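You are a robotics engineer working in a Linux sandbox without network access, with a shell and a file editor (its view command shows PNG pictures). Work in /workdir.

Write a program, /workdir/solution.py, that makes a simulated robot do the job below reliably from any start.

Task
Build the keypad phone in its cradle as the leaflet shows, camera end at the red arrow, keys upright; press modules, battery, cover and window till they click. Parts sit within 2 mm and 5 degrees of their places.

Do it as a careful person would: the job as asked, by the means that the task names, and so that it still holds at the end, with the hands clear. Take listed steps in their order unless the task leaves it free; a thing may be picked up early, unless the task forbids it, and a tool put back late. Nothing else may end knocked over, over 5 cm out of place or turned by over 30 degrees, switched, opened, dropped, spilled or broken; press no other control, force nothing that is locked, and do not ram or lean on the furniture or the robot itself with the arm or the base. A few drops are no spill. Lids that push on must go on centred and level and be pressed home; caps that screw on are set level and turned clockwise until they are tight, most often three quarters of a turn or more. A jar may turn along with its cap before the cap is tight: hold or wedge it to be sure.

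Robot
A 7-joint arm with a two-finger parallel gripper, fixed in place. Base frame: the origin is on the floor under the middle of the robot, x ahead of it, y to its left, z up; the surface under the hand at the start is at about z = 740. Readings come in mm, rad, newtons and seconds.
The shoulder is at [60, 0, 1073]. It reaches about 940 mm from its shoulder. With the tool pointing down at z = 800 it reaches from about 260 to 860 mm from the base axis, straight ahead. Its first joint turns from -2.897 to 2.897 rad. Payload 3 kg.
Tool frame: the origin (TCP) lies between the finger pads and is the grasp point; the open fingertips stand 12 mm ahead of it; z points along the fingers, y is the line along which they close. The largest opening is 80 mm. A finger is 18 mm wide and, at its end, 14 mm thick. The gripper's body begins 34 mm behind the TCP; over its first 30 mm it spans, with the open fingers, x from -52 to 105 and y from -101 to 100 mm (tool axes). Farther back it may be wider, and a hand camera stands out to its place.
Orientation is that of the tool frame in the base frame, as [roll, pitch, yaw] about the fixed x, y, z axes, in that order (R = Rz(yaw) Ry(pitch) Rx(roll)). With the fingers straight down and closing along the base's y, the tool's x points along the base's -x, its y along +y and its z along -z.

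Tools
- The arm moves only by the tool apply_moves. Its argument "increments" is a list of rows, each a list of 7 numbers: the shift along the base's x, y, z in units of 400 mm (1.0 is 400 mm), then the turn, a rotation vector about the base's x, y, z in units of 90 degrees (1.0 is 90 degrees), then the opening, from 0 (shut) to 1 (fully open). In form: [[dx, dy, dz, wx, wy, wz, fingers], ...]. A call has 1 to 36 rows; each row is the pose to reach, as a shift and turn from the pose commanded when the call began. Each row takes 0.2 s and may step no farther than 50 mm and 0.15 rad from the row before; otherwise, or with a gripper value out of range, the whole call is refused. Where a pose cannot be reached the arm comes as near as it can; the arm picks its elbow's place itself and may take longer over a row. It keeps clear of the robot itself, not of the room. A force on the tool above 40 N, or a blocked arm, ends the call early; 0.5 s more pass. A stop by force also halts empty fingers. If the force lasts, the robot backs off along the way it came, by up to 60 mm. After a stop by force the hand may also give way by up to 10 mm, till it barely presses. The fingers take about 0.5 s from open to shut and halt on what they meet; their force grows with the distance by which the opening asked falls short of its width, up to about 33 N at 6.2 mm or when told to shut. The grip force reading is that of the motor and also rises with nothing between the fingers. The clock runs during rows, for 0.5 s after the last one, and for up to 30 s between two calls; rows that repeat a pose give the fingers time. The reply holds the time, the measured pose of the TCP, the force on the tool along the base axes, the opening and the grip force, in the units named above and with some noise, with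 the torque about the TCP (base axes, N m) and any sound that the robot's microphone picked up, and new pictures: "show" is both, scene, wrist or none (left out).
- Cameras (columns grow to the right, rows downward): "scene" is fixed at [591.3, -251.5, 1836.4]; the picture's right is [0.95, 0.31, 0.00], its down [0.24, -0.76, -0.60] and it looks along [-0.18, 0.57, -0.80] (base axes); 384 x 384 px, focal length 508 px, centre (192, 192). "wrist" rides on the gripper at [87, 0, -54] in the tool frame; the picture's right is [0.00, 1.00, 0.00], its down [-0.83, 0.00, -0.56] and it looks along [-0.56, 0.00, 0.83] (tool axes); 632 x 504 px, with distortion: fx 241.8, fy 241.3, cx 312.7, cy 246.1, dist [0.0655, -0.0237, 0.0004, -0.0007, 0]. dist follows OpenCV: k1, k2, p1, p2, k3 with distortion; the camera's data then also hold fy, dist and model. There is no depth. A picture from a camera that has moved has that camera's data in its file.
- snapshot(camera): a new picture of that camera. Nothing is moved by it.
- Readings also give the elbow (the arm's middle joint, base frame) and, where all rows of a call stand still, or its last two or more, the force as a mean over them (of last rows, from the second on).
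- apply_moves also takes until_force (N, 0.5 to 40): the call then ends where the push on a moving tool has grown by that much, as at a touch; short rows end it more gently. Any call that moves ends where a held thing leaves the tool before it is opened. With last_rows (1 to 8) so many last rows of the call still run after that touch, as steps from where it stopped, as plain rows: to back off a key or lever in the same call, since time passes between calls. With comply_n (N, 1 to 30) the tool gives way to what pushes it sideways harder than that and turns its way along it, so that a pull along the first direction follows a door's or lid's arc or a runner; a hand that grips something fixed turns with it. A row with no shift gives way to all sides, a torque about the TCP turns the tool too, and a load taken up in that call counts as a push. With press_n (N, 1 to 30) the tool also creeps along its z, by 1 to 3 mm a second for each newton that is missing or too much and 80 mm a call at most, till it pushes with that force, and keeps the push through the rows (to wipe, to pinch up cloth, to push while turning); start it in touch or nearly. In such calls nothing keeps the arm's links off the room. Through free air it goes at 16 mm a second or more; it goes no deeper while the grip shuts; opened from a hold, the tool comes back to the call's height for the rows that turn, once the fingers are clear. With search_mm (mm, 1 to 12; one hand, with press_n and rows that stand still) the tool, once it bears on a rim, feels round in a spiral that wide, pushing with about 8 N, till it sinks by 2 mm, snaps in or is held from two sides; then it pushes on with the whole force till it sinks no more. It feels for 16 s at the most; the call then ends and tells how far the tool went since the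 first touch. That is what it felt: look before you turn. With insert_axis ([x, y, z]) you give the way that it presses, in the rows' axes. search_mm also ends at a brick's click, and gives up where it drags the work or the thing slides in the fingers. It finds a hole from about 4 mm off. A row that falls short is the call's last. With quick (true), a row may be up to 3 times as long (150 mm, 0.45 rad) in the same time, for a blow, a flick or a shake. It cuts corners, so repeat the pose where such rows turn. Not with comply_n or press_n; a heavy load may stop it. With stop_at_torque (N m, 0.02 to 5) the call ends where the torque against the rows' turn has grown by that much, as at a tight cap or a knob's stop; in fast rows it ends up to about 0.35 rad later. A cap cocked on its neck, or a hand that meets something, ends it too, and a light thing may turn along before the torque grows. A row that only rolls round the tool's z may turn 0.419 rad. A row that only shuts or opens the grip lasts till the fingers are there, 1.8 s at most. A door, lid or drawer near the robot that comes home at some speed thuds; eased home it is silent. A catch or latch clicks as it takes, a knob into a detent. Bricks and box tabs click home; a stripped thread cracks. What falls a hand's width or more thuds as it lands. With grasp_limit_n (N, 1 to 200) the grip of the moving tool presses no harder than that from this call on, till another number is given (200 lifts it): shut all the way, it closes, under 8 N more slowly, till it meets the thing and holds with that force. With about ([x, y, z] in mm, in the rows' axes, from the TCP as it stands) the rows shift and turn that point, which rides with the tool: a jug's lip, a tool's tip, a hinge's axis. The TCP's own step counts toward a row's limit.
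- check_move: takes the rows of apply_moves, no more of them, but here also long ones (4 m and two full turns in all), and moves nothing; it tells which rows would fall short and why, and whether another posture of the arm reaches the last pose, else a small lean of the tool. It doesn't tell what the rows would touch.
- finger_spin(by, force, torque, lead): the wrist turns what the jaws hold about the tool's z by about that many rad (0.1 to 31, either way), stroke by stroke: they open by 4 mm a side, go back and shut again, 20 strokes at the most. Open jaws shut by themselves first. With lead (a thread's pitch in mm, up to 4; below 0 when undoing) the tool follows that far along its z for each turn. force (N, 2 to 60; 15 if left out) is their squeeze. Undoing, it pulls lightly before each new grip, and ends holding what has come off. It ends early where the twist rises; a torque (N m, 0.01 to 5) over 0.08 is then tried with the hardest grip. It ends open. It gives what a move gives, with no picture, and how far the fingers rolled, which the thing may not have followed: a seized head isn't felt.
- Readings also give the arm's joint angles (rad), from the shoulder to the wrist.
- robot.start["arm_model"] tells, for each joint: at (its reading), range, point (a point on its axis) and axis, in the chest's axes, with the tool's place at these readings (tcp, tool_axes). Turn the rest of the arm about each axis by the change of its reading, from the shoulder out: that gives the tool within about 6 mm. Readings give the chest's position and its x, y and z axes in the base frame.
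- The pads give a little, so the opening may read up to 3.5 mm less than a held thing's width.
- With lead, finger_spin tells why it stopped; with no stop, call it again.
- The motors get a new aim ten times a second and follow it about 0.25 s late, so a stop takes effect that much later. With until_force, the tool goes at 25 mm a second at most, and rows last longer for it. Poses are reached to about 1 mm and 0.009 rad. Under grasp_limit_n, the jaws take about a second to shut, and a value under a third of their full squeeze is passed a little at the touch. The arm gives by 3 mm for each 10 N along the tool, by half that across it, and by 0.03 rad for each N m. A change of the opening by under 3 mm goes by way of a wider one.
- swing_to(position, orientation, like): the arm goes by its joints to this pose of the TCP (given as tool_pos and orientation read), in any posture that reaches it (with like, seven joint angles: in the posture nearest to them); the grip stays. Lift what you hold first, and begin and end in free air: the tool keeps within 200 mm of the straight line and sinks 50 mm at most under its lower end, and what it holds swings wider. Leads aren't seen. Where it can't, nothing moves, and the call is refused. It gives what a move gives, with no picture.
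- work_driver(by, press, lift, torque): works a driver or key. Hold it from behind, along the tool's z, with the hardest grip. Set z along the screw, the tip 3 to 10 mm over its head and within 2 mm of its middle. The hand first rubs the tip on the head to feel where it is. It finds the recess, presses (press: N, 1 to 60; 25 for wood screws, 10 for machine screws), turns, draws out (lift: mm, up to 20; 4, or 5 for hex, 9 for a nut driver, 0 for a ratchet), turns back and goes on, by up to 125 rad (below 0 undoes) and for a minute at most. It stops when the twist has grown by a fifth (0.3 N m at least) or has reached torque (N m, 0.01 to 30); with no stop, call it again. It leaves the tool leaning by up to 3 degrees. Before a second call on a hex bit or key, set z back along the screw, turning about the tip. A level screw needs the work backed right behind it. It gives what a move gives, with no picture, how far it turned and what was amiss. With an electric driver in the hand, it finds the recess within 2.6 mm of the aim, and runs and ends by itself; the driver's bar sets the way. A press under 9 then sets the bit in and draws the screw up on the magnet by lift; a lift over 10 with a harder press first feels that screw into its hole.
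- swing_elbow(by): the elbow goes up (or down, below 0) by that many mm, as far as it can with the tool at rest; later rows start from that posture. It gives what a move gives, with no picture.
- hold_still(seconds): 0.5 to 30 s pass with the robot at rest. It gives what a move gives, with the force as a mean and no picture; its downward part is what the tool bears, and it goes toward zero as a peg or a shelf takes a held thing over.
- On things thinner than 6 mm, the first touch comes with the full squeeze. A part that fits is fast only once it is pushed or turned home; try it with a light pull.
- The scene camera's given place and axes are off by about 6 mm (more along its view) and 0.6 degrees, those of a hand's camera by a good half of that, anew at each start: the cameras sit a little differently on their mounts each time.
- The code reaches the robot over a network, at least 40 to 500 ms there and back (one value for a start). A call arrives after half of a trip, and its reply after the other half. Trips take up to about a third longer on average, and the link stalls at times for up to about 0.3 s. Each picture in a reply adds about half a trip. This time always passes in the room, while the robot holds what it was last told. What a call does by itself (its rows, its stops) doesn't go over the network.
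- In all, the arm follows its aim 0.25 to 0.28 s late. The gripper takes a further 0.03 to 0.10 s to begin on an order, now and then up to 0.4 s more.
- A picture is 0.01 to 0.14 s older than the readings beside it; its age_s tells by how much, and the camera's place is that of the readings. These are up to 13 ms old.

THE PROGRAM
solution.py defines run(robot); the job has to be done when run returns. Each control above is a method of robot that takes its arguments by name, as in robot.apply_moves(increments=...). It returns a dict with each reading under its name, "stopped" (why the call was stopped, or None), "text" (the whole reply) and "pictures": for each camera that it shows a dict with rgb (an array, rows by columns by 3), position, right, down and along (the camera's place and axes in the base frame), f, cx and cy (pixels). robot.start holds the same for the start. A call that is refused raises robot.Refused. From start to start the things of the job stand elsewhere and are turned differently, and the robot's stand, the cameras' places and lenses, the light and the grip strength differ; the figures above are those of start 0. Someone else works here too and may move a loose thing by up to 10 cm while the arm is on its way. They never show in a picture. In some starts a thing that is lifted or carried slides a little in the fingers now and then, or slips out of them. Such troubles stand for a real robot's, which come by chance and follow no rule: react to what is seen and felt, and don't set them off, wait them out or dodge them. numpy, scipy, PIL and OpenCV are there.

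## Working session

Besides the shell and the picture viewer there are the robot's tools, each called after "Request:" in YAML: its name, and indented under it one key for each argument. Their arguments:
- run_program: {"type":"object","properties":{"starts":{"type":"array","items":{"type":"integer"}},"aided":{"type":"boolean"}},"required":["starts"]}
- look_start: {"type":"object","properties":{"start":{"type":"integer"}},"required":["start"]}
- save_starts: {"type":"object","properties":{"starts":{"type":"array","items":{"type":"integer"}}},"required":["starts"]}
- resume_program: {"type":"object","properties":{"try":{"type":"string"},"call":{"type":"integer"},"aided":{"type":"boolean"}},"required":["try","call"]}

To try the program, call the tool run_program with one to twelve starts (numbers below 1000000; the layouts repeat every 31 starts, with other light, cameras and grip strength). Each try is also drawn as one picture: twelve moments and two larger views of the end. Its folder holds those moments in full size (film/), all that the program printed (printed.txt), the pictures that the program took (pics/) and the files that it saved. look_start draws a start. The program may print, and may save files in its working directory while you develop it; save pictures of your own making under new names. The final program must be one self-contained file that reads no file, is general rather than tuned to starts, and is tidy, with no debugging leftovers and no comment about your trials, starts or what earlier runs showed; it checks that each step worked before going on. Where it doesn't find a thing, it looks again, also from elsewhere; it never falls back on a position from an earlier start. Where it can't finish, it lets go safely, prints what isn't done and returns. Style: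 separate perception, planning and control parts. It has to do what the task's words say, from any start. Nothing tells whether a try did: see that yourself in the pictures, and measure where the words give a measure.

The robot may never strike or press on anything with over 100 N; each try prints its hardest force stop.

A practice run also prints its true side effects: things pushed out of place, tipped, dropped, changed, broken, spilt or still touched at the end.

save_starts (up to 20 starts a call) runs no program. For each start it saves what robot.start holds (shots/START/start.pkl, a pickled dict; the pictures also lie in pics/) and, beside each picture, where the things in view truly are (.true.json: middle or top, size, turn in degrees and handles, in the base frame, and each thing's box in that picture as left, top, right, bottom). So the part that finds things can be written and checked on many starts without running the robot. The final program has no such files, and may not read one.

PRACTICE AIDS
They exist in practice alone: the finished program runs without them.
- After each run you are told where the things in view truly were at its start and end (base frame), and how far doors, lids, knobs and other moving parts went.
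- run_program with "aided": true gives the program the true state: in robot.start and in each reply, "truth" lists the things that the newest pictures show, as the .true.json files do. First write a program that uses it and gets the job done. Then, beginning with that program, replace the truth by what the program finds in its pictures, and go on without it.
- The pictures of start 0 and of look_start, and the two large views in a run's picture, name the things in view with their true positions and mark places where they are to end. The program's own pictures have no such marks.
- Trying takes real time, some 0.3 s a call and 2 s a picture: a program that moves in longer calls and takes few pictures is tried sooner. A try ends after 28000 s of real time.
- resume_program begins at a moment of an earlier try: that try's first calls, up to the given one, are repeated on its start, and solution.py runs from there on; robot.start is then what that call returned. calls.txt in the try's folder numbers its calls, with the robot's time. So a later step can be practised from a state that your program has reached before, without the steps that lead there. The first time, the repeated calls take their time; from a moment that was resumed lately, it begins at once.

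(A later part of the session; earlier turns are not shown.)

View /workdir/view/a.png

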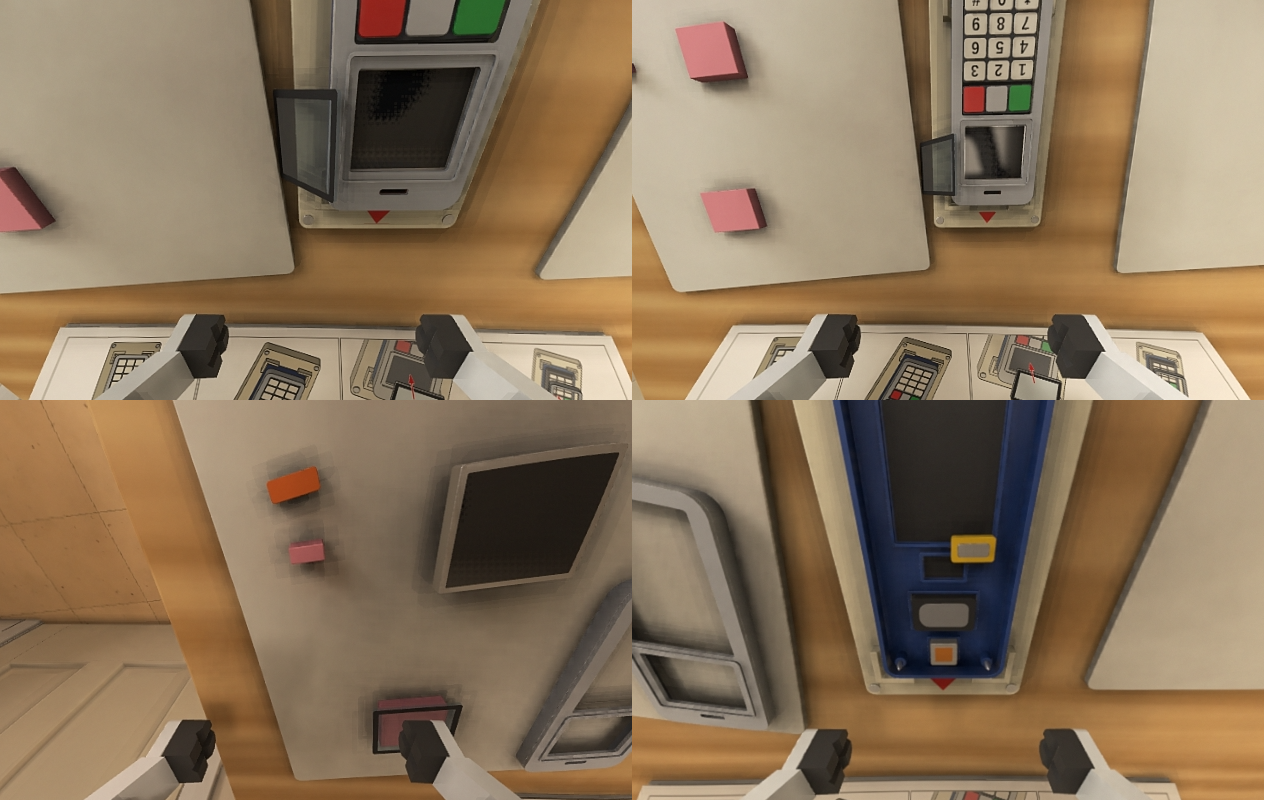

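```bash
cd /workdir; ls; wc -l src/*.py dev/*.py; cat build.sh; cat src/a_geometry.py src/b_models.py
```

```text
build.sh
dev
pics
runs
shots
solution.py
src
start0
view
   119 src/a_geometry.py
   148 src/b_models.py
   206 src/c_perception.py
   137 src/d_search.py
   209 src/e_scene.py
   221 src/f_plan.py
   137 src/g_arm.py
   332 src/h_job.py
    52 dev/ba.py
    38 dev/base.py
    21 dev/debug.py
    72 dev/e1.py
    23 dev/e2.py
    29 dev/e3.py
    16 dev/e4.py
     9 dev/e5.py
    23 dev/e6.py
    21 dev/e7.py
    14 dev/e8.py
     4 dev/ed.py
    14 dev/ex1.py
    19 dev/ex2.py
    21 dev/ex3.py
    22 dev/ex4.py
    44 dev/ex5.py
    23 dev/ex6.py
    42 dev/ex7.py
    46 dev/lib.py
    79 dev/mech.py
     9 dev/plot.py
    34 dev/sum.py
    12 dev/summ.py
    18 dev/summ2.py
    19 dev/t1.py
    20 dev/t10.py
    26 dev/t11.py
    14 dev/t12.py
    15 dev/t13.py
    16 dev/t14.py
     9 dev/t15.py
    20 dev/t16.py
    15 dev/t17.py
    50 dev/t2.py
    13 dev/t20.py
    12 dev/t21.py
    16 dev/t22.py
    21 dev/t23.py
     8 dev/t24.py
    10 dev/t25.py
    15 dev/t26.py
    18 dev/t27.py
    13 dev/t28.py
    18 dev/t29.py
    11 dev/t3.py
    16 dev/t30.py
    18 dev/t31.py
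    17 dev/t4.py
     5 dev/t5.py
    13 dev/t6.py
    12 dev/t7.py
    10 dev/t8.py
     4 dev/t9.py
    55 dev/trace.py
    53 dev/vis.py
  2776 total
cd /workdir; cat src/*.py dev/debug.py dev/trace.py > solution.py; cd /tmp && python -c "
import sys; sys.path.insert(0,'/workdir'); sys.dont_write_bytecode=True; import solution"
"""Assembles the keypad phone in its cradle, in the order of the leaflet.

Parts: geometry helpers, shape models, perception, planning, control, and the job itself.
Lengths are in mm, angles in rad; poses are 4 x 4 matrices in the base frame.
"""
from collections import namedtuple
from functools import lru_cache
from itertools import product

import cv2
import numpy as np
from scipy.spatial.transform import Rotation

# ======================================================================================
# Geometry
# ======================================================================================

UP = np.array([0.0, 0.0, 1.0])
deg = np.radians


def frame(position=(0, 0, 0), turn=(0, 0, 0)):
    """The pose with this position and this rotation (a vector or a matrix)."""
    turn = np.asarray(turn, float)
    pose = np.eye(4)
    pose[:3, :3] = turn if turn.ndim == 2 else cv2.Rodrigues(turn)[0]
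    pose[:3, 3] = position
    return pose


def level(position, yaw):
    return frame(position, (0, 0, yaw))


def downward(position, yaw, lean=0.0):
    """A tool pose with the fingers down and the tool's x at this yaw, then leaned about the closing axis."""
    return level(position, yaw) @ frame(turn=(np.pi, 0, 0)) @ frame(turn=(0, lean, 0))


def inverse(pose):
    return frame(-pose[:3, :3].T @ pose[:3, 3], pose[:3, :3].T)


def carry(pose, points):
    return np.asarray(points, float) @ pose[:3, :3].T + pose[:3, 3]


def shifted(pose, by):
    return frame(pose[:3, 3] + by, pose[:3, :3])


def raised(pose, by):
    return shifted(pose, by * UP)


def turn_of(matrix):
    return Rotation.from_matrix(matrix[:3, :3]).as_rotvec()


def offset(pose, reference):
    """Shift and turn of a pose from a reference, in the reference's axes."""
    relative = inverse(reference) @ pose
    return np.r_[relative[:3, 3], turn_of(relative)]


def yaw_of(pose):
    return np.arctan2(pose[1, 0], pose[0, 0])


def flattened(pose, height):
    return level((*pose[:2, 3], height), yaw_of(pose))


def tilt_of(pose):
    return np.arccos(np.clip(abs(pose[2, 2]), 0, 1))


def wrap(angle):
    return (angle + np.pi) % (2 * np.pi) - np.pi


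def heading(angle):
    return np.array([np.cos(angle), np.sin(angle), 0.0])


def bearing(point):
    return np.arctan2(point[1], point[0])


def interpolate(waypoints, step, turn):
    """Poses along the straight lines between the waypoints, at most `step` and `turn` apart, without the first."""
    poses = []
    for here, there in zip(waypoints, waypoints[1:]):
        shift, spin = there[:3, 3] - here[:3, 3], turn_of(there[:3, :3] @ here[:3, :3].T)
        count = max(1, int(np.ceil(max(np.linalg.norm(shift) / step, np.linalg.norm(spin) / turn))))
        poses += [frame(here[:3, 3] + shift * k, frame(turn=spin * k)[:3, :3] @ here[:3, :3])
                  for k in np.arange(1, count + 1) / count]
    return poses


Box = namedtuple("Box", "pose low high")


def box_corners(box):
    return carry(box.pose, [[x, y, z] for x in (box.low[0], box.high[0])
                            for y in (box.low[1], box.high[1]) for z in (box.low[2], box.high[2])])


def hidden_by(box, eye, points):
    """Which of the points the box hides from the eye."""
    back = inverse(box.pose)
    start = carry(back, eye)
    ray = carry(back, points) - start
    ray = np.where(np.abs(ray) < 1e-9, 1e-9, ray)
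    a, b = (np.asarray(box.low) - start) / ray, (np.asarray(box.high) - start) / ray
    enter, leave = np.minimum(a, b).max(-1), np.maximum(a, b).min(-1)
    return (enter < leave) & (enter < 0.998) & (leave > 0)


# ======================================================================================
# Shape models
# ======================================================================================
# A part's frame lies in the middle of its underside, with y towards the phone's camera end.

WHITE, PALE, STEEL = (1.2, 1.2, 1.2), (1.0, 1.0, 1.0), (0.8, 0.8, 0.82)
SHADE, BLACK, CREAM = (0.5, 0.5, 0.5), (0.25, 0.26, 0.28), (1.1, 1.08, 0.95)
RED, GREEN, BLUE = (0.95, 0.2, 0.2), (0.24, 0.49, 0.3), (0.19, 0.26, 0.5)
ORANGE, YELLOW, PINK = (0.92, 0.5, 0.14), (1.05, 0.85, 0.08), (0.8, 0.52, 0.62)

BRIGHT, DARK, ANY = (1, 1, 1), (-1, -1, -1), (0, 0, 0)
REDDER, GREENER, BLUER = (2, -1, -1), (-1, 2, -1), (-1, 0, 1)
WARMER, LESS_RED, LESS_GREEN = (1, 0, -1), (-2, 1, 1), (1, -2, 1)

# A rounded rectangle seen from above.  z: height of its upper edge; step: how far it stands
# above (+) or lies below (-) what is around it; contrast: how its colour differs from that
# (None: no usable edge); colour: relative to the parts boards' grey (None: see-through);
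# sides: which of its sides show as edges.
Face = namedtuple("Face", "x y width length radius z step colour contrast sides", defaults=["xy"])


def outline(face, spacing):
    """Points along the edge of a face, with their outward normals."""
    a, b, r = face.width / 2, face.length / 2, face.radius
    points, normals = [], []
    for nx, ny, half, out in ((1, 0, b, a), (-1, 0, b, a), (0, 1, a, b), (0, -1, a, b)):
        span = half - max(r, 0.7)
        count = int(np.ceil(2 * span / spacing)) if span > 0.2 and "yx"[nx != 0] in face.sides else 0
        for i in range(count):
            along = span * ((2 * i + 1) / count - 1)
            points.append((nx * out + abs(ny) * along, ny * out + abs(nx) * along))
            normals.append((nx, ny))
    arcs = int(r * np.pi / 2 / spacing + 0.5) if r >= 2 else 0
    for i in range(4 * arcs):
        n = heading((i + 0.5) * np.pi / 2 / arcs)[:2]
        points.append(np.sign(n) * (a - r, b - r) + r * n)
        normals.append(n)
    return np.reshape(points, (-1, 2)) + (face.x, face.y), np.reshape(normals, (-1, 2))


class Shape:
    """What a thing looks like: its faces, and the edge points taken from them.

    blocks: the boxes of which it is made, if one is too rough; surround: the usual brightness around it
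    and how much that counts; scale: points to the mm with which to search for it; legend: its print."""

    def __init__(self, name, size, faces, symmetry=1, blocks=(), surround=(0.85, 0.2), scale=None, legend=()):
        self.name, self.size, self.faces = name, np.array(size, float), faces
        self.symmetry, self.blocks, self.surround, self.legend = symmetry, blocks, surround, legend
        self.scale = scale or float(np.clip(22 / np.sqrt(size[0] * size[1]), 0.3, 0.8))
        spacing = float(np.clip(max(size) / 40, 1.0, 2.5))
        rows = []
        for index, face in enumerate(faces):
            if face.contrast is not None:
                for p, n in zip(*outline(face, spacing)):
                    rows.append([*p, face.z, *n, 0, face.step, *face.contrast, index])
        rows = np.array(rows, float)
        self.points, self.normals, self.steps = rows[:, :3], rows[:, 3:6], rows[:, 6]
        self.contrasts = rows[:, 7:10] / np.maximum(np.linalg.norm(rows[:, 7:10], axis=1), 1e-9)[:, None]
        self.face_of = rows[:, 10].astype(int)
        self.face_z = float(np.median(self.points[:, 2]))

    def box(self, pose, margin=0.0):
        half = self.size[:2] / 2 + margin
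        return Box(pose, (*-half, 0.0), (*half, self.size[2]))

    def boxes(self, pose):
        return [Box(pose, *block) for block in self.blocks] or [self.box(pose)]


def block(x, y, width, length, top, bottom=0.0):
    return (x - width / 2, y - length / 2, bottom), (x + width / 2, y + length / 2, top)


def pocket(y, width, length):
    return Face(0, y, width + 0.55, length + 0.55, 0, 4.5, -1.8, (0.2, 0.2, 0.22), WARMER)


CRADLE = Shape("cradle", (84, 164, 18), [
    Face(0, 0, 84, 164, 4, 12, 12, CREAM, BRIGHT),
    Face(0, 73, 8, 6, 2, 12, 0, RED, None),
    Face(0, 55.5, 42, 4, 0, 12, 0, (1.0, 0.65, 0.6), None)],
    blocks=[block(0, 0, 84, 164, 11.9),
            *[piece for x in (-1, 1) for y in (-1, 1)
              for piece in (block(31 * x, 57 * y, 5.2, 22, 18), block(24.3 * x, 65.2 * y, 18.6, 5.6, 18))]],
    surround=(0.5, 1.0))
MAT = Shape("parts board", (220, 300, 5), [Face(0, 0, 220, 300, 8, 5, 5, PALE, BLUER)], symmetry=2)
SHELL = Shape("back shell", (56, 124, 9.5), [
    Face(0, 0, 55.9, 123.9, 7, 9.5, 8, BLUE, BLUER),
    pocket(49, 12, 12), pocket(29, 26, 15), pocket(11, 15, 8), pocket(-21, 34, 46), pocket(-53, 28, 9)],
    blocks=[block(0, 0, 56, 124, 4.4, 1.5),
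            *[piece for side in (-1, 1)
              for piece in (block(27 * side, 0, 2, 124, 9.5, 1.5), block(0, 61 * side, 56, 2, 9.5, 1.5),
                            block(20 * side, 53, 2.4, 2.4, 13), block(20 * side, 53, 5, 5, 7.3),
                            block(23 * side, -55, 5, 5, 7.3))]],
    surround=(0.55, 0.2))
CAMERA = Shape("camera", (12, 12, 5), [
    Face(0, 0, 11.7, 11.7, 0.5, 5.3, 5, STEEL, BRIGHT),
    Face(0, 0, 8, 8, 0, 5.55, 0, ORANGE, WARMER)], symmetry=4)
PORT = Shape("charging port", (28, 9, 5), [
    Face(0, 0, 27.8, 8.9, 0.5, 4.9, 5, RED, ANY),
    Face(0, 0, 9, 9, 0, 5.3, 0, PALE, LESS_RED, "x")], symmetry=2)
SPEAKER = Shape("loudspeaker", (26, 15, 5), [
    Face(0, 0, 25.8, 14.85, 2, 5.2, 5, BLACK, ANY),
    Face(0, 0, 20.2, 10.7, 3.5, 5.45, 0, (0.72, 0.72, 0.74), BRIGHT)], symmetry=2)
MOTOR = Shape("vibration motor", (15, 8, 5), [
    Face(0, 0, 14.75, 7.9, 1, 5.1, 5, YELLOW, ANY),
    Face(0, 0, 11, 4.4, 1, 5.2, 0, (0.9, 0.9, 0.9), BLUER)], symmetry=2)
BATTERY = Shape("battery", (34, 46, 5), [
    Face(0, 0, 34, 46, 0.5, 5.6, 5, WHITE, ANY),
    Face(0, 20, 34, 6, 0, 5.7, 0, BLACK, DARK),
    *[Face(x, 20.6, 3.3, 4.1, 0, 5.7, 0, (1.1, 0.8, 0.3), WARMER) for x in (-6, 0, 6)],
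    Face(0, -14, 23, 7, 0, 5, 0, (0.75, 0.75, 0.75), None)])
BOARD = Shape("main board", (51, 119, 4.2), [
    Face(0, 0, 50.8, 118.6, 4, 2.2, 1.5, GREEN, None),
    Face(0, -25.4, 49.4, 65.6, 1.5, 4.2, 2, WHITE, BRIGHT),
    Face(0, -25.4, 46.6, 62.8, 0, 4.2, -2, GREEN, DARK),
    Face(0, 28.4, 45.2, 39.2, 1, 3.8, 1.6, STEEL, BRIGHT),
    Face(0, 28.4, 42.8, 36.8, 0, 3.8, -1.6, GREEN, DARK),
    *[Face(x, y, 5, 5, 2.5, 2.4, 0, PALE, LESS_GREEN) for x in (-14, 0, 14) for y in (-2, -17, -28, -39, -50)]])
DISPLAY = Shape("display", (42, 36, 6), [
    Face(0, 0, 41.8, 35.8, 0.5, 5.9, 6, PALE, ANY),
    Face(0, 0, 38, 32, 0, 6.15, 0, BLACK, DARK)], symmetry=2)
EARPIECE = Shape("earpiece", (16, 6, 5), [
    Face(0, 0, 16, 6, 1, 5.4, 5, (1.0, 0.42, 0.14), ANY),
    Face(0, 0, 10.9, 2.8, 1, 5.65, 0, BLACK, BLUER)], symmetry=2)
CALL_KEYS = Shape("call keypad", (46, 16, 9), [
    Face(0, 0, 44, 16, 1, 8, 8, BLACK, None),
    Face(-14, 0, 13, 13.8, 2, 8.85, 0, (0.3, 0.75, 0.38), GREENER),
    Face(0, 0, 13, 13.8, 2, 8.85, 0, (0.9, 0.9, 0.92), BRIGHT),
    Face(14, 0, 13, 13.8, 2, 8.85, 0, RED, REDDER)])
KEYS = [(x, y) for y in (16.5, 5.5, -5.5, -16.5) for x in (-14, 0, 14)]
NUMBER_KEYS = Shape("number keypad", (46, 45, 9), [
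    Face(0, 0, 42, 44, 1, 8, 8, BLACK, None),
    *[Face(x, y, 12.9, 9.8, 2, 9, 0, (1.1, 1.1, 1.1), BRIGHT) for x, y in KEYS]],
    scale=0.8, legend=list(zip(KEYS, "123456789*0#")))
COVER = Shape("front cover", (56, 124, 9), [
    Face(0, 0, 56, 124, 7, 8.9, 8.9, (0.9, 0.92, 0.98), ANY),
    Face(0, 28.5, 38.6, 32.8, 0, 8.9, -1.5, SHADE, DARK),
    Face(0, 28.5, 31, 25, 0, 0, 0, None, None),
    Face(0, -25.2, 43.2, 62.5, 0, 8.9, -1.5, SHADE, DARK),
    Face(0, -25.2, 36, 55, 0, 0, 0, None, None),
    Face(0, 53.5, 12, 2.4, 1, 8.9, 0, BLACK, DARK)], surround=(0.72, 0.3), scale=0.4)
WINDOW = Shape("screen window", (44, 38, 2), [
    Face(0, 0, 43.9, 37.9, 1, 2.1, 2, (0.18, 0.19, 0.2), DARK),
    Face(0, 0, 38.1, 32.2, 0, 2.2, 0, None, BRIGHT)], symmetry=2, surround=(0.8, 0.7))
```

```bash
cd /workdir; cat src/c_perception.py src/d_search.py
```

```text
# ======================================================================================
# Perception
# ======================================================================================

# Where the hand camera is said to sit in the tool frame; its true seat is calibrated at each start.
CAMERA_SEAT = frame((86.6, 0, -53.65), [[0, -0.82688, -0.56238], [1, 0, 0], [0, -0.56238, 0.82688]])
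TIP = 12.0                  # the fingertips stand this far ahead of the TCP
FINGER_WIDTH, FINGER_THICKNESS = 18.0, 14.0


def finger_boxes(tool, gap, margin=0.0):
    """The two fingertips and the shanks behind them."""
    boxes = []
    for side in (0, np.pi):
        pose = tool @ level((0, 0, 0), side)
        half, inner = FINGER_WIDTH / 2 + margin, gap / 2
        boxes.append(Box(pose, (-half, inner - margin, -7), (half, inner + FINGER_THICKNESS + margin, TIP + margin)))
        boxes.append(Box(pose, (-half - 2, inner + 5, -22), (half + 2, inner + 25, -5)))
        boxes.append(Box(pose, (-half - 3, inner + 12, -40), (half + 3, inner + 29, -22)))
    return boxes


class Mount:
    """How the hand camera sits off its given place, and the colour of the light."""

    def __init__(self):
        self.error = np.eye(4)
        self.tint = np.ones(3)


class View:
    """A picture of the hand camera with all that is needed to project into it."""

    def __init__(self, picture, gap, mount):
        self.rgb, self.gap, self.mount = picture["rgb"], gap, mount
        self.fine = self.rgb.astype(np.uint16) * 256
        self.white = float(np.percentile(self.rgb[:320:4, ::4, 1], 75))
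        axes = np.column_stack([picture[k] for k in ("right", "down", "along")])
        self.given = frame(picture["position"], Rotation.from_matrix(axes).as_matrix())
        self.tool = self.given @ inverse(CAMERA_SEAT)
        self.focal = np.array([picture["f"], picture.get("fy", picture["f"])])
        self.centre = np.array([picture["cx"], picture["cy"]])
        self.distortion = picture.get("dist", np.zeros(5))
        self.blockers = finger_boxes(self.tool, gap, 0.7) + [Box(self.tool, (-55, -105, -64), (45, 105, -35))]

    @property
    def camera(self):
        return self.given @ self.mount.error

    def project(self, points):
        p = carry(inverse(self.camera), points)
        depth = np.maximum(p[..., 2], 1e-3)
        x, y = np.clip(p[..., 0] / depth, -1.6, 1.6), np.clip(p[..., 1] / depth, -1.3, 1.3)
        k1, k2, p1, p2, k3 = self.distortion
        r2 = x * x + y * y
        k = 1 + r2 * (k1 + r2 * (k2 + r2 * k3))
        bent = np.stack([x * k + 2 * p1 * x * y + p2 * (r2 + 2 * x * x),
                         y * k + p1 * (r2 + 2 * y * y) + 2 * p2 * x * y], -1)
        return bent * self.focal + self.centre

    def sees(self, points, blockers=()):
        pixels = self.project(points)
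        rows, columns = self.rgb.shape[:2]
        seen = ((pixels > 3) & (pixels < (columns - 4, rows - 45))).all(-1)
        eye = self.camera[:3, 3]
        for box in [*self.blockers, *blockers]:
            seen &= ~hidden_by(box, eye, points)
        return seen

    def sample(self, pixels, blur=0.0):
        """White-balanced colours at these pixels (an array of rows by columns by 2)."""
        pixels = pixels.astype(np.float32)
        image = cv2.GaussianBlur(self.fine, (0, 0), min(blur, 6)) if blur > 0.4 else self.fine
        colours = cv2.remap(image, pixels[..., 0], pixels[..., 1], cv2.INTER_CUBIC, borderMode=cv2.BORDER_REPLICATE)
        return colours / (256 * self.mount.tint).astype(np.float32)


# A thing whose pose is being fitted.  prior and spread: where it is expected, and how surely
# (shifts and turns in its own axes).
class Body:
    def __init__(self, shape, pose, spread, prior=None):
        self.shape, self.pose = shape, pose
        self.prior = pose if prior is None else prior
        self.spread = np.array(spread, float)
        self.match = 0.0


FLAT = (10, 10, 0.002, 2e-5, 2e-5, 0.3)
LYING = (10, 10, 6, 0.02, 0.02, 0.3)
LOOSE = (10, 10, 6, 0.15, 0.15, 0.3)
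Edges = namedtuple("Edges", "index points across target weight expected response")


def find_edges(view, body, reach, blockers=()):
    """Looks up to `reach` pixels to either side of each of the body's visible edge points."""
    shape, pose = body.shape, body.pose
    eye = carry(inverse(pose), view.camera[:3, 3])
    wall_seen = np.sum((eye - shape.points) * shape.normals, 1) * shape.steps > 0
    foot = shape.points - np.abs(shape.steps)[:, None] * UP - 0.2 * (shape.steps < 0)[:, None] * shape.normals
    tangent = np.cross(UP, shape.normals)
    top_px = view.project(carry(pose, shape.points))
    along = view.project(carry(pose, shape.points + 0.1 * tangent)) - top_px
    along /= np.maximum(np.linalg.norm(along, axis=1), 1e-9)[:, None]
    across = np.c_[along[:, 1], -along[:, 0]]
    outward = view.project(carry(pose, shape.points + 0.1 * shape.normals)) - top_px
    across *= np.sign(np.sum(across * outward, 1))[:, None]
    wall_px = np.abs(np.sum((view.project(carry(pose, foot)) - top_px) * across, 1))

    # A coloured wall ends at its foot; a grey one gives two edges, of use only where they coincide.
    by_hue = (np.abs(shape.contrasts.sum(1)) < 0.1) & shape.contrasts.any(1)
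    points = np.where((wall_seen & by_hue)[:, None], foot, shape.points)
    slim = wall_seen & ~by_hue & (wall_px < 0.8)
    points = np.where(slim[:, None], (foot + shape.points) / 2, points)
    usable = ~wall_seen | by_hue | slim
    just_outside = points + 0.3 * (shape.steps > 0)[:, None] * shape.normals
    usable &= view.sees(carry(pose, just_outside), [*blockers, *(Box(pose, *block) for block in shape.blocks)])
    index = np.flatnonzero(usable)
    points, across, along = points[index], across[index], along[index]
    if not len(index):
        return Edges(index, points, across, np.zeros(0), np.zeros(0), 0, None)

    pixels = view.project(carry(pose, points))
    steps = np.arange(-reach - 1, reach + 1.01, 0.25)
    line = pixels[:, None] + steps[None, :, None] * across[:, None]
    profile = view.sample(np.concatenate([line - along[:, None], line, line + along[:, None]]))
    profile = profile.reshape(3, len(index), -1, 3).mean(0)
    fall = (profile[:, :-6] - profile[:, 6:]) / (profile.mean((1, 2))[:, None, None] + 40)
    contrasts = shape.contrasts[index]
    response = np.where(contrasts.any(1)[:, None], np.einsum("nsc,nc->ns", fall, contrasts),
                        np.linalg.norm(fall, axis=2))
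    middle, places = response[:, 1:-1], steps[4:-4]
    peaks = (middle >= response[:, :-2]) & (middle > response[:, 2:]) & (middle > 0.035)
    rating = np.where(peaks, middle * np.exp(-0.5 * (places / (0.6 * reach)) ** 2), 0)
    best, rows = rating.argmax(1), np.arange(len(index))
    before, peak, after = (response[rows, best + k] for k in range(3))
    place = places[best] + 0.125 * (before - after) / np.minimum(before - 2 * peak + after, -1e-9)
    weight = np.where(peaks[rows, best], np.minimum(peak / 0.2, 1) ** 2, 0)
    target = np.sum(pixels * across, 1) + np.where(weight > 0, place, 0)
    return Edges(index, points, across, target, weight, len(index), middle)


def edge_errors(view, body, edges):
    """Distances in pixels from the model's edges to those found, and how they change with each point's place."""
    world = carry(body.pose, edges.points)
    moved = view.project(world[None] + 0.01 * np.vstack([np.zeros(3), np.eye(3)])[:, None])
    values = np.sum(moved * edges.across, 2)
    return values[0] - edges.target, (values[1:] - values[0]).T / 0.01, world


def vote(body, views, shift, turn, blockers=()):
    """Moves the body by up to `shift` (x, y, z) and `turn` to where most of its edges find a strong response."""
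    lever = np.hypot(*body.shape.size[:2]) / 2
    limits = np.array([*shift, turn * lever])
    axes = [np.linspace(-limit, limit, 2 * int(min(np.ceil(limit / 0.5), 8)) + 1) for limit in limits]
    trials = np.stack(np.meshgrid(*axes), -1).reshape(-1, 4).astype(np.float32)
    score = np.zeros(len(trials))
    for view in views:
        reach = np.ceil(np.linalg.norm(limits) * view.focal[0] / np.linalg.norm(view.camera[:3, 3] - body.pose[:3, 3]))
        edges = find_edges(view, body, reach + 1, blockers)
        if edges.expected:
            _, slope, world = edge_errors(view, body, edges)
            swing = np.cross(world - body.pose[:3, 3], slope) @ body.pose[:3, 2] / lever
            middle = edges.response.shape[1] // 2
            strength = np.sqrt(np.clip(edges.response, 0, 0.5))
            for rates, profile in zip(np.c_[slope @ body.pose[:3, :3], swing], strength):
                score += profile[np.clip(4 * trials @ rates + middle + 0.5, 0, 2 * middle).astype(int)]
    best = trials[np.argmax(score - 1e-3 * np.linalg.norm(trials, axis=1))]
    body.pose = body.pose @ level(best[:3], best[3] / lever)
    return body


def fit(bodies, views, reaches=(5, 3, 2, 1.5), blockers=(), calibrate=False):
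    """Moves the bodies (and, to calibrate, the camera on its mount) till their edges lie on those in the views."""
    mount, size = views[0].mount, 6 * len(bodies) + 6
    mount_spread = np.array([6, 6, 10, 0.012, 0.012, 0.012]) if calibrate else np.full(6, 1e-9)
    for reach in reaches:
        found = [(i, view, find_edges(view, body, reach, blockers)) for i, body in enumerate(bodies) for view in views]
        found = [item for item in found if item[2].expected]
        for _ in range(3):
            normal, gradient = np.zeros((size, size)), np.zeros(size)
            for i, view, edges in found:
                body, camera = bodies[i], view.camera
                error, slope, world = edge_errors(view, body, edges)
                jacobian = np.hstack([
                    slope @ body.pose[:3, :3], np.cross(world - body.pose[:3, 3], slope) @ body.pose[:3, :3],
                    -slope @ camera[:3, :3], -np.cross(world - camera[:3, 3], slope) @ camera[:3, :3]])
                weight = edges.weight / (1 + (error / (0.25 * reach)) ** 2) / 0.7 ** 2
                slots = np.r_[6 * i:6 * i + 6, size - 6:size]
                normal[np.ix_(slots, slots)] += jacobian.T @ (weight[:, None] * jacobian)
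                gradient[slots] += jacobian.T @ (weight * error)
            spread = np.concatenate([body.spread for body in bodies] + [mount_spread])
            drift = np.concatenate([offset(body.pose, body.prior) for body in bodies]
                                   + [offset(mount.error, np.eye(4)) * calibrate])
            step = -np.linalg.solve(normal + np.diag(spread ** -2.0), gradient + drift / spread ** 2)
            for i, body in enumerate(bodies):
                body.pose = body.pose @ frame(step[6 * i:6 * i + 3], step[6 * i + 3:6 * i + 6])
            if calibrate:
                mount.error = mount.error @ frame(step[-6:-3], step[-3:])
    for i, body in enumerate(bodies):
        mine = [(view, edges) for k, view, edges in found if k == i]
        hits = sum(np.sum((np.abs(edge_errors(view, body, edges)[0]) < 0.7) & (edges.weight > 0))
                   for view, edges in mine)
        body.match = hits / max(sum(edges.expected for _, edges in mine), 0.15 * len(body.shape.points))
    return bodies


def grid_points(pose, half_width, half_length, scale):
    """A raster of points in the pose's xy plane, `scale` to the mm; columns run along x and rows along y."""
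    x, y = (np.arange(-int(half * scale), int(half * scale) + 1) / scale for half in (half_width, half_length))
    return pose[:3, 3] + x[None, :, None] * pose[:3, 0] + y[:, None, None] * pose[:3, 1]


def tones(colours, dark):
    """Brightness and two hues, on a log scale so that the strength of the light only shifts the first."""
    r, g, b = np.moveaxis(np.log(np.maximum(colours, 0) + dark), -1, 0)
    return np.array([(r + g + b) / 3, 0.9 * (r - b), 1.2 * (g - (r + b) / 2)], np.float32)


def top_view(view, points, scale):
    """The tones that a view shows on a raster of points, and which of the points it sees."""
    distance = np.linalg.norm(points[len(points) // 2, points.shape[1] // 2] - view.camera[:3, 3])
    colours = view.sample(view.project(points), blur=0.6 * view.focal[0] / distance / scale)
    seen = view.sees(points[::3, ::3]).repeat(3, 0).repeat(3, 1)[:len(points), :points.shape[1]]
    return tones(colours, 0.07 * view.white), seen


@lru_cache(maxsize=100)
def painting(shape, scale):
    """The shape's colours from above, and how much brightness and hue count at each point."""
    half = shape.size[:2] / 2 + max(3.5, 1.5 / scale)
    points = grid_points(np.eye(4), *(half + 1 / scale), 4 * scale)[..., :2]
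    layers = np.zeros((*points.shape[:2], 5), np.float32)
    layers[..., :3], layers[..., 3] = shape.surround[0], shape.surround[1] * (np.abs(points) < half).all(-1)
    for face in shape.faces:
        beyond = np.abs(points - (face.x, face.y)) - (face.width / 2, face.length / 2) + face.radius
        inside = np.linalg.norm(np.maximum(beyond, 0), axis=-1) <= face.radius
        layers[inside] = (*face.colour, 1, 1) if face.colour else (0.9, 0.9, 0.9, 0.2, 0)
    for (x, y), letter in shape.legend:
        ink = np.zeros(layers.shape[:2], np.uint8)
        font = cv2.FONT_HERSHEY_SIMPLEX, scale
        width, height = cv2.getTextSize(letter, *font, 1)[0]
        corner = (np.array([x, y]) - points[0, 0]) * 4 * scale - (width / 2, height / 2)
        cv2.putText(ink, letter, corner.round().astype(int).tolist(), *font, 1, round(3 * scale), bottomLeftOrigin=True)
        layers[ink > 0, :3] = BLACK
    return cv2.GaussianBlur(layers, (0, 0), 3)


def template(shape, yaw, scale):
    """The painting turned by yaw: its tones, and the weights of brightness and hue."""
    layers, turn = painting(shape, scale), level((0, 0, 0), yaw)[:2, :2]
    middle = (np.array(layers.shape[1::-1]) - 1) / 2
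    half = (np.abs(turn) @ middle / 4).astype(int)
    layers = cv2.warpAffine(layers, np.c_[turn / 4, half - turn @ middle / 4], tuple((2 * half + 1).tolist()))
    look, light, hue = tones(layers[..., :3], 0.1), layers[..., 3].copy(), layers[..., 4].copy()
    look[0] -= np.average(look[0], weights=light)
    return look, light, hue


def slide(image, kernel):
    sums = cv2.matchTemplate(image, kernel, cv2.TM_CCORR)
    return np.pad(sums, [(n // 2, n // 2) for n in kernel.shape])


def search(view, shape, centre, radius, yaws=None, scale=None, count=3):
    """The best places for a level shape within the radius of the centre, as (score, pose).

    The score is 1 for a perfect likeness and 0 where bare ground explains the picture as well."""
    scale = scale or shape.scale
    if yaws is None:
        steps = 72 if shape.legend else int(np.clip(max(shape.size) * scale, 16, 48)) // 4 * 4
        yaws = np.arange(steps // shape.symmetry) * 2 * np.pi / steps
    reach = radius + np.hypot(*shape.size[:2]) / 2 + 5 / scale + 5
    points = grid_points(frame(centre + shape.face_z * UP), reach, reach, scale)
    (bright, *hues), seen = top_view(view, points, scale)
    if not seen.any():
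        return []
    bright = np.where(seen, bright - np.median(bright[seen]), np.float32(0))
    vivid = sum(hue * hue for hue in hues)
    best, turned = np.zeros(seen.shape, np.float32), np.zeros(seen.shape)
    for yaw in yaws:
        look, light, inside = template(shape, yaw, scale)
        ring = np.clip(light - inside, 0, 0.2)
        ground = [slide(hue, ring) / ring.sum() for hue in hues]
        energy = (slide(bright * bright, light) - slide(bright, light) ** 2 / light.sum() + np.sum(light * look[0] ** 2)
                  + slide(vivid, inside + ring) - ring.sum() * sum(g * g for g in ground) + np.sum(inside * look[1:] ** 2))
        shared = slide(bright, light * look[0]) + sum(slide(hue, inside * own) for hue, own in zip(hues, look[1:]))
        explained = sum(g * (slide(hue, inside) + np.sum(inside * own) - g * inside.sum())
                        for g, hue, own in zip(ground, hues, look[1:]))
        score = 1 - (energy - 2 * shared) / (energy - 2 * np.maximum(explained, 0))
        turned[score > best] = yaw
        best = np.maximum(best, score)
    best[~seen | (np.linalg.norm(points[..., :2] - centre[:2], axis=-1) > radius)] = 0
    cells = np.argwhere((best > 0.5 * best.max()) & (best == cv2.dilate(best, np.ones((7, 7)))))
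    cells = sorted(map(tuple, cells), key=lambda cell: -best[cell])[:count]
    return [(float(best[cell]), level(points[cell] - shape.face_z * UP, turned[cell])) for cell in cells]


def right_way_round(views, shape, pose):
    """How well the views agree with what tells the shape's two ends apart, from -1 to 1."""
    look, _, weight = template(shape, 0.0, shape.scale)
    model = (look - look[:, ::-1, ::-1]) * weight * weight[::-1, ::-1]
    half = (np.array(weight.shape[::-1]) // 2 + 0.5) / shape.scale
    points = grid_points(pose @ frame(shape.face_z * UP), *half, shape.scale)
    shared, size = 0.0, 1e-9
    for view in views:
        picture, seen = top_view(view, points, shape.scale)
        both = seen & seen[::-1, ::-1]
        shared += np.sum((picture - picture[:, ::-1, ::-1]) * model * both)
        size += np.sum(model ** 2 * both)
    return float(np.clip(shared / size, -1, 1))


def slid_pose(shape, held, before, after):
    """The pose in the tool frame of a held part, from how its upper face has moved since an earlier view."""
    solid = painting(shape, shape.scale)[..., 4] > 0.5
    face = (np.argwhere(solid)[:, ::-1] - np.array(solid.shape[::-1]) // 2) / (4 * shape.scale)
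    points = carry(held, np.c_[face, np.full(len(face), shape.face_z)])
    points = points[before.sees(carry(before.tool, points))]
    points = points[np.random.default_rng(0).permutation(len(points))[:1000]]
    if len(points) < 20:
        return held
    lever, pivot = max(shape.size) / 2, frame((0, 0, TIP - 2))
    shifts = np.linspace(-7.5, 7.5, 51)
    trials = np.array(list(product(shifts, shifts[1::2] if lever > 20 else [0])))
    motions = [pivot @ frame((along, 0, 0), (0, swing / lever, 0)) @ inverse(pivot) for along, swing in trials]
    pixels = before.project(np.array([carry(before.tool @ motion, points) for motion in [np.eye(4), *motions]]))
    change = (tones(after.sample(pixels[1:], 0.6), 0.07 * after.white)
              - tones(before.sample(pixels[:1], 0.6), 0.07 * before.white))
    change -= np.median(change, axis=2, keepdims=True) * np.array([1, 0.5, 0.5])[:, None, None]
    costs = np.minimum(np.linalg.norm(change, axis=0), 0.5).mean(1)
    return motions[np.argmin(costs * (1 + 0.05 * np.minimum(np.linalg.norm(trials, axis=1), 2)))] @ held


def candidates(view, shape, centre, radius, spread, count=5):
    """Places where the view may show the shape, each fitted to the edges there and rated from 0 to 1."""
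    bodies = []
    for _, pose in search(view, shape, centre, radius, count=count):
        yaws = yaw_of(pose) + np.linspace(-1, 1, 5) * min(0.2, 3 / shape.scale / max(shape.size))
        for score, pose in search(view, shape, pose[:3, 3], 2 / shape.scale, yaws, 1.6 * shape.scale, count=1):
            body, = fit([Body(shape, pose, spread)], [view], (3, 2, 1.5))
            body.rating = np.sqrt(score * body.match)
            bodies.append(body)
    return sorted(bodies, key=lambda body: -body.rating)
```

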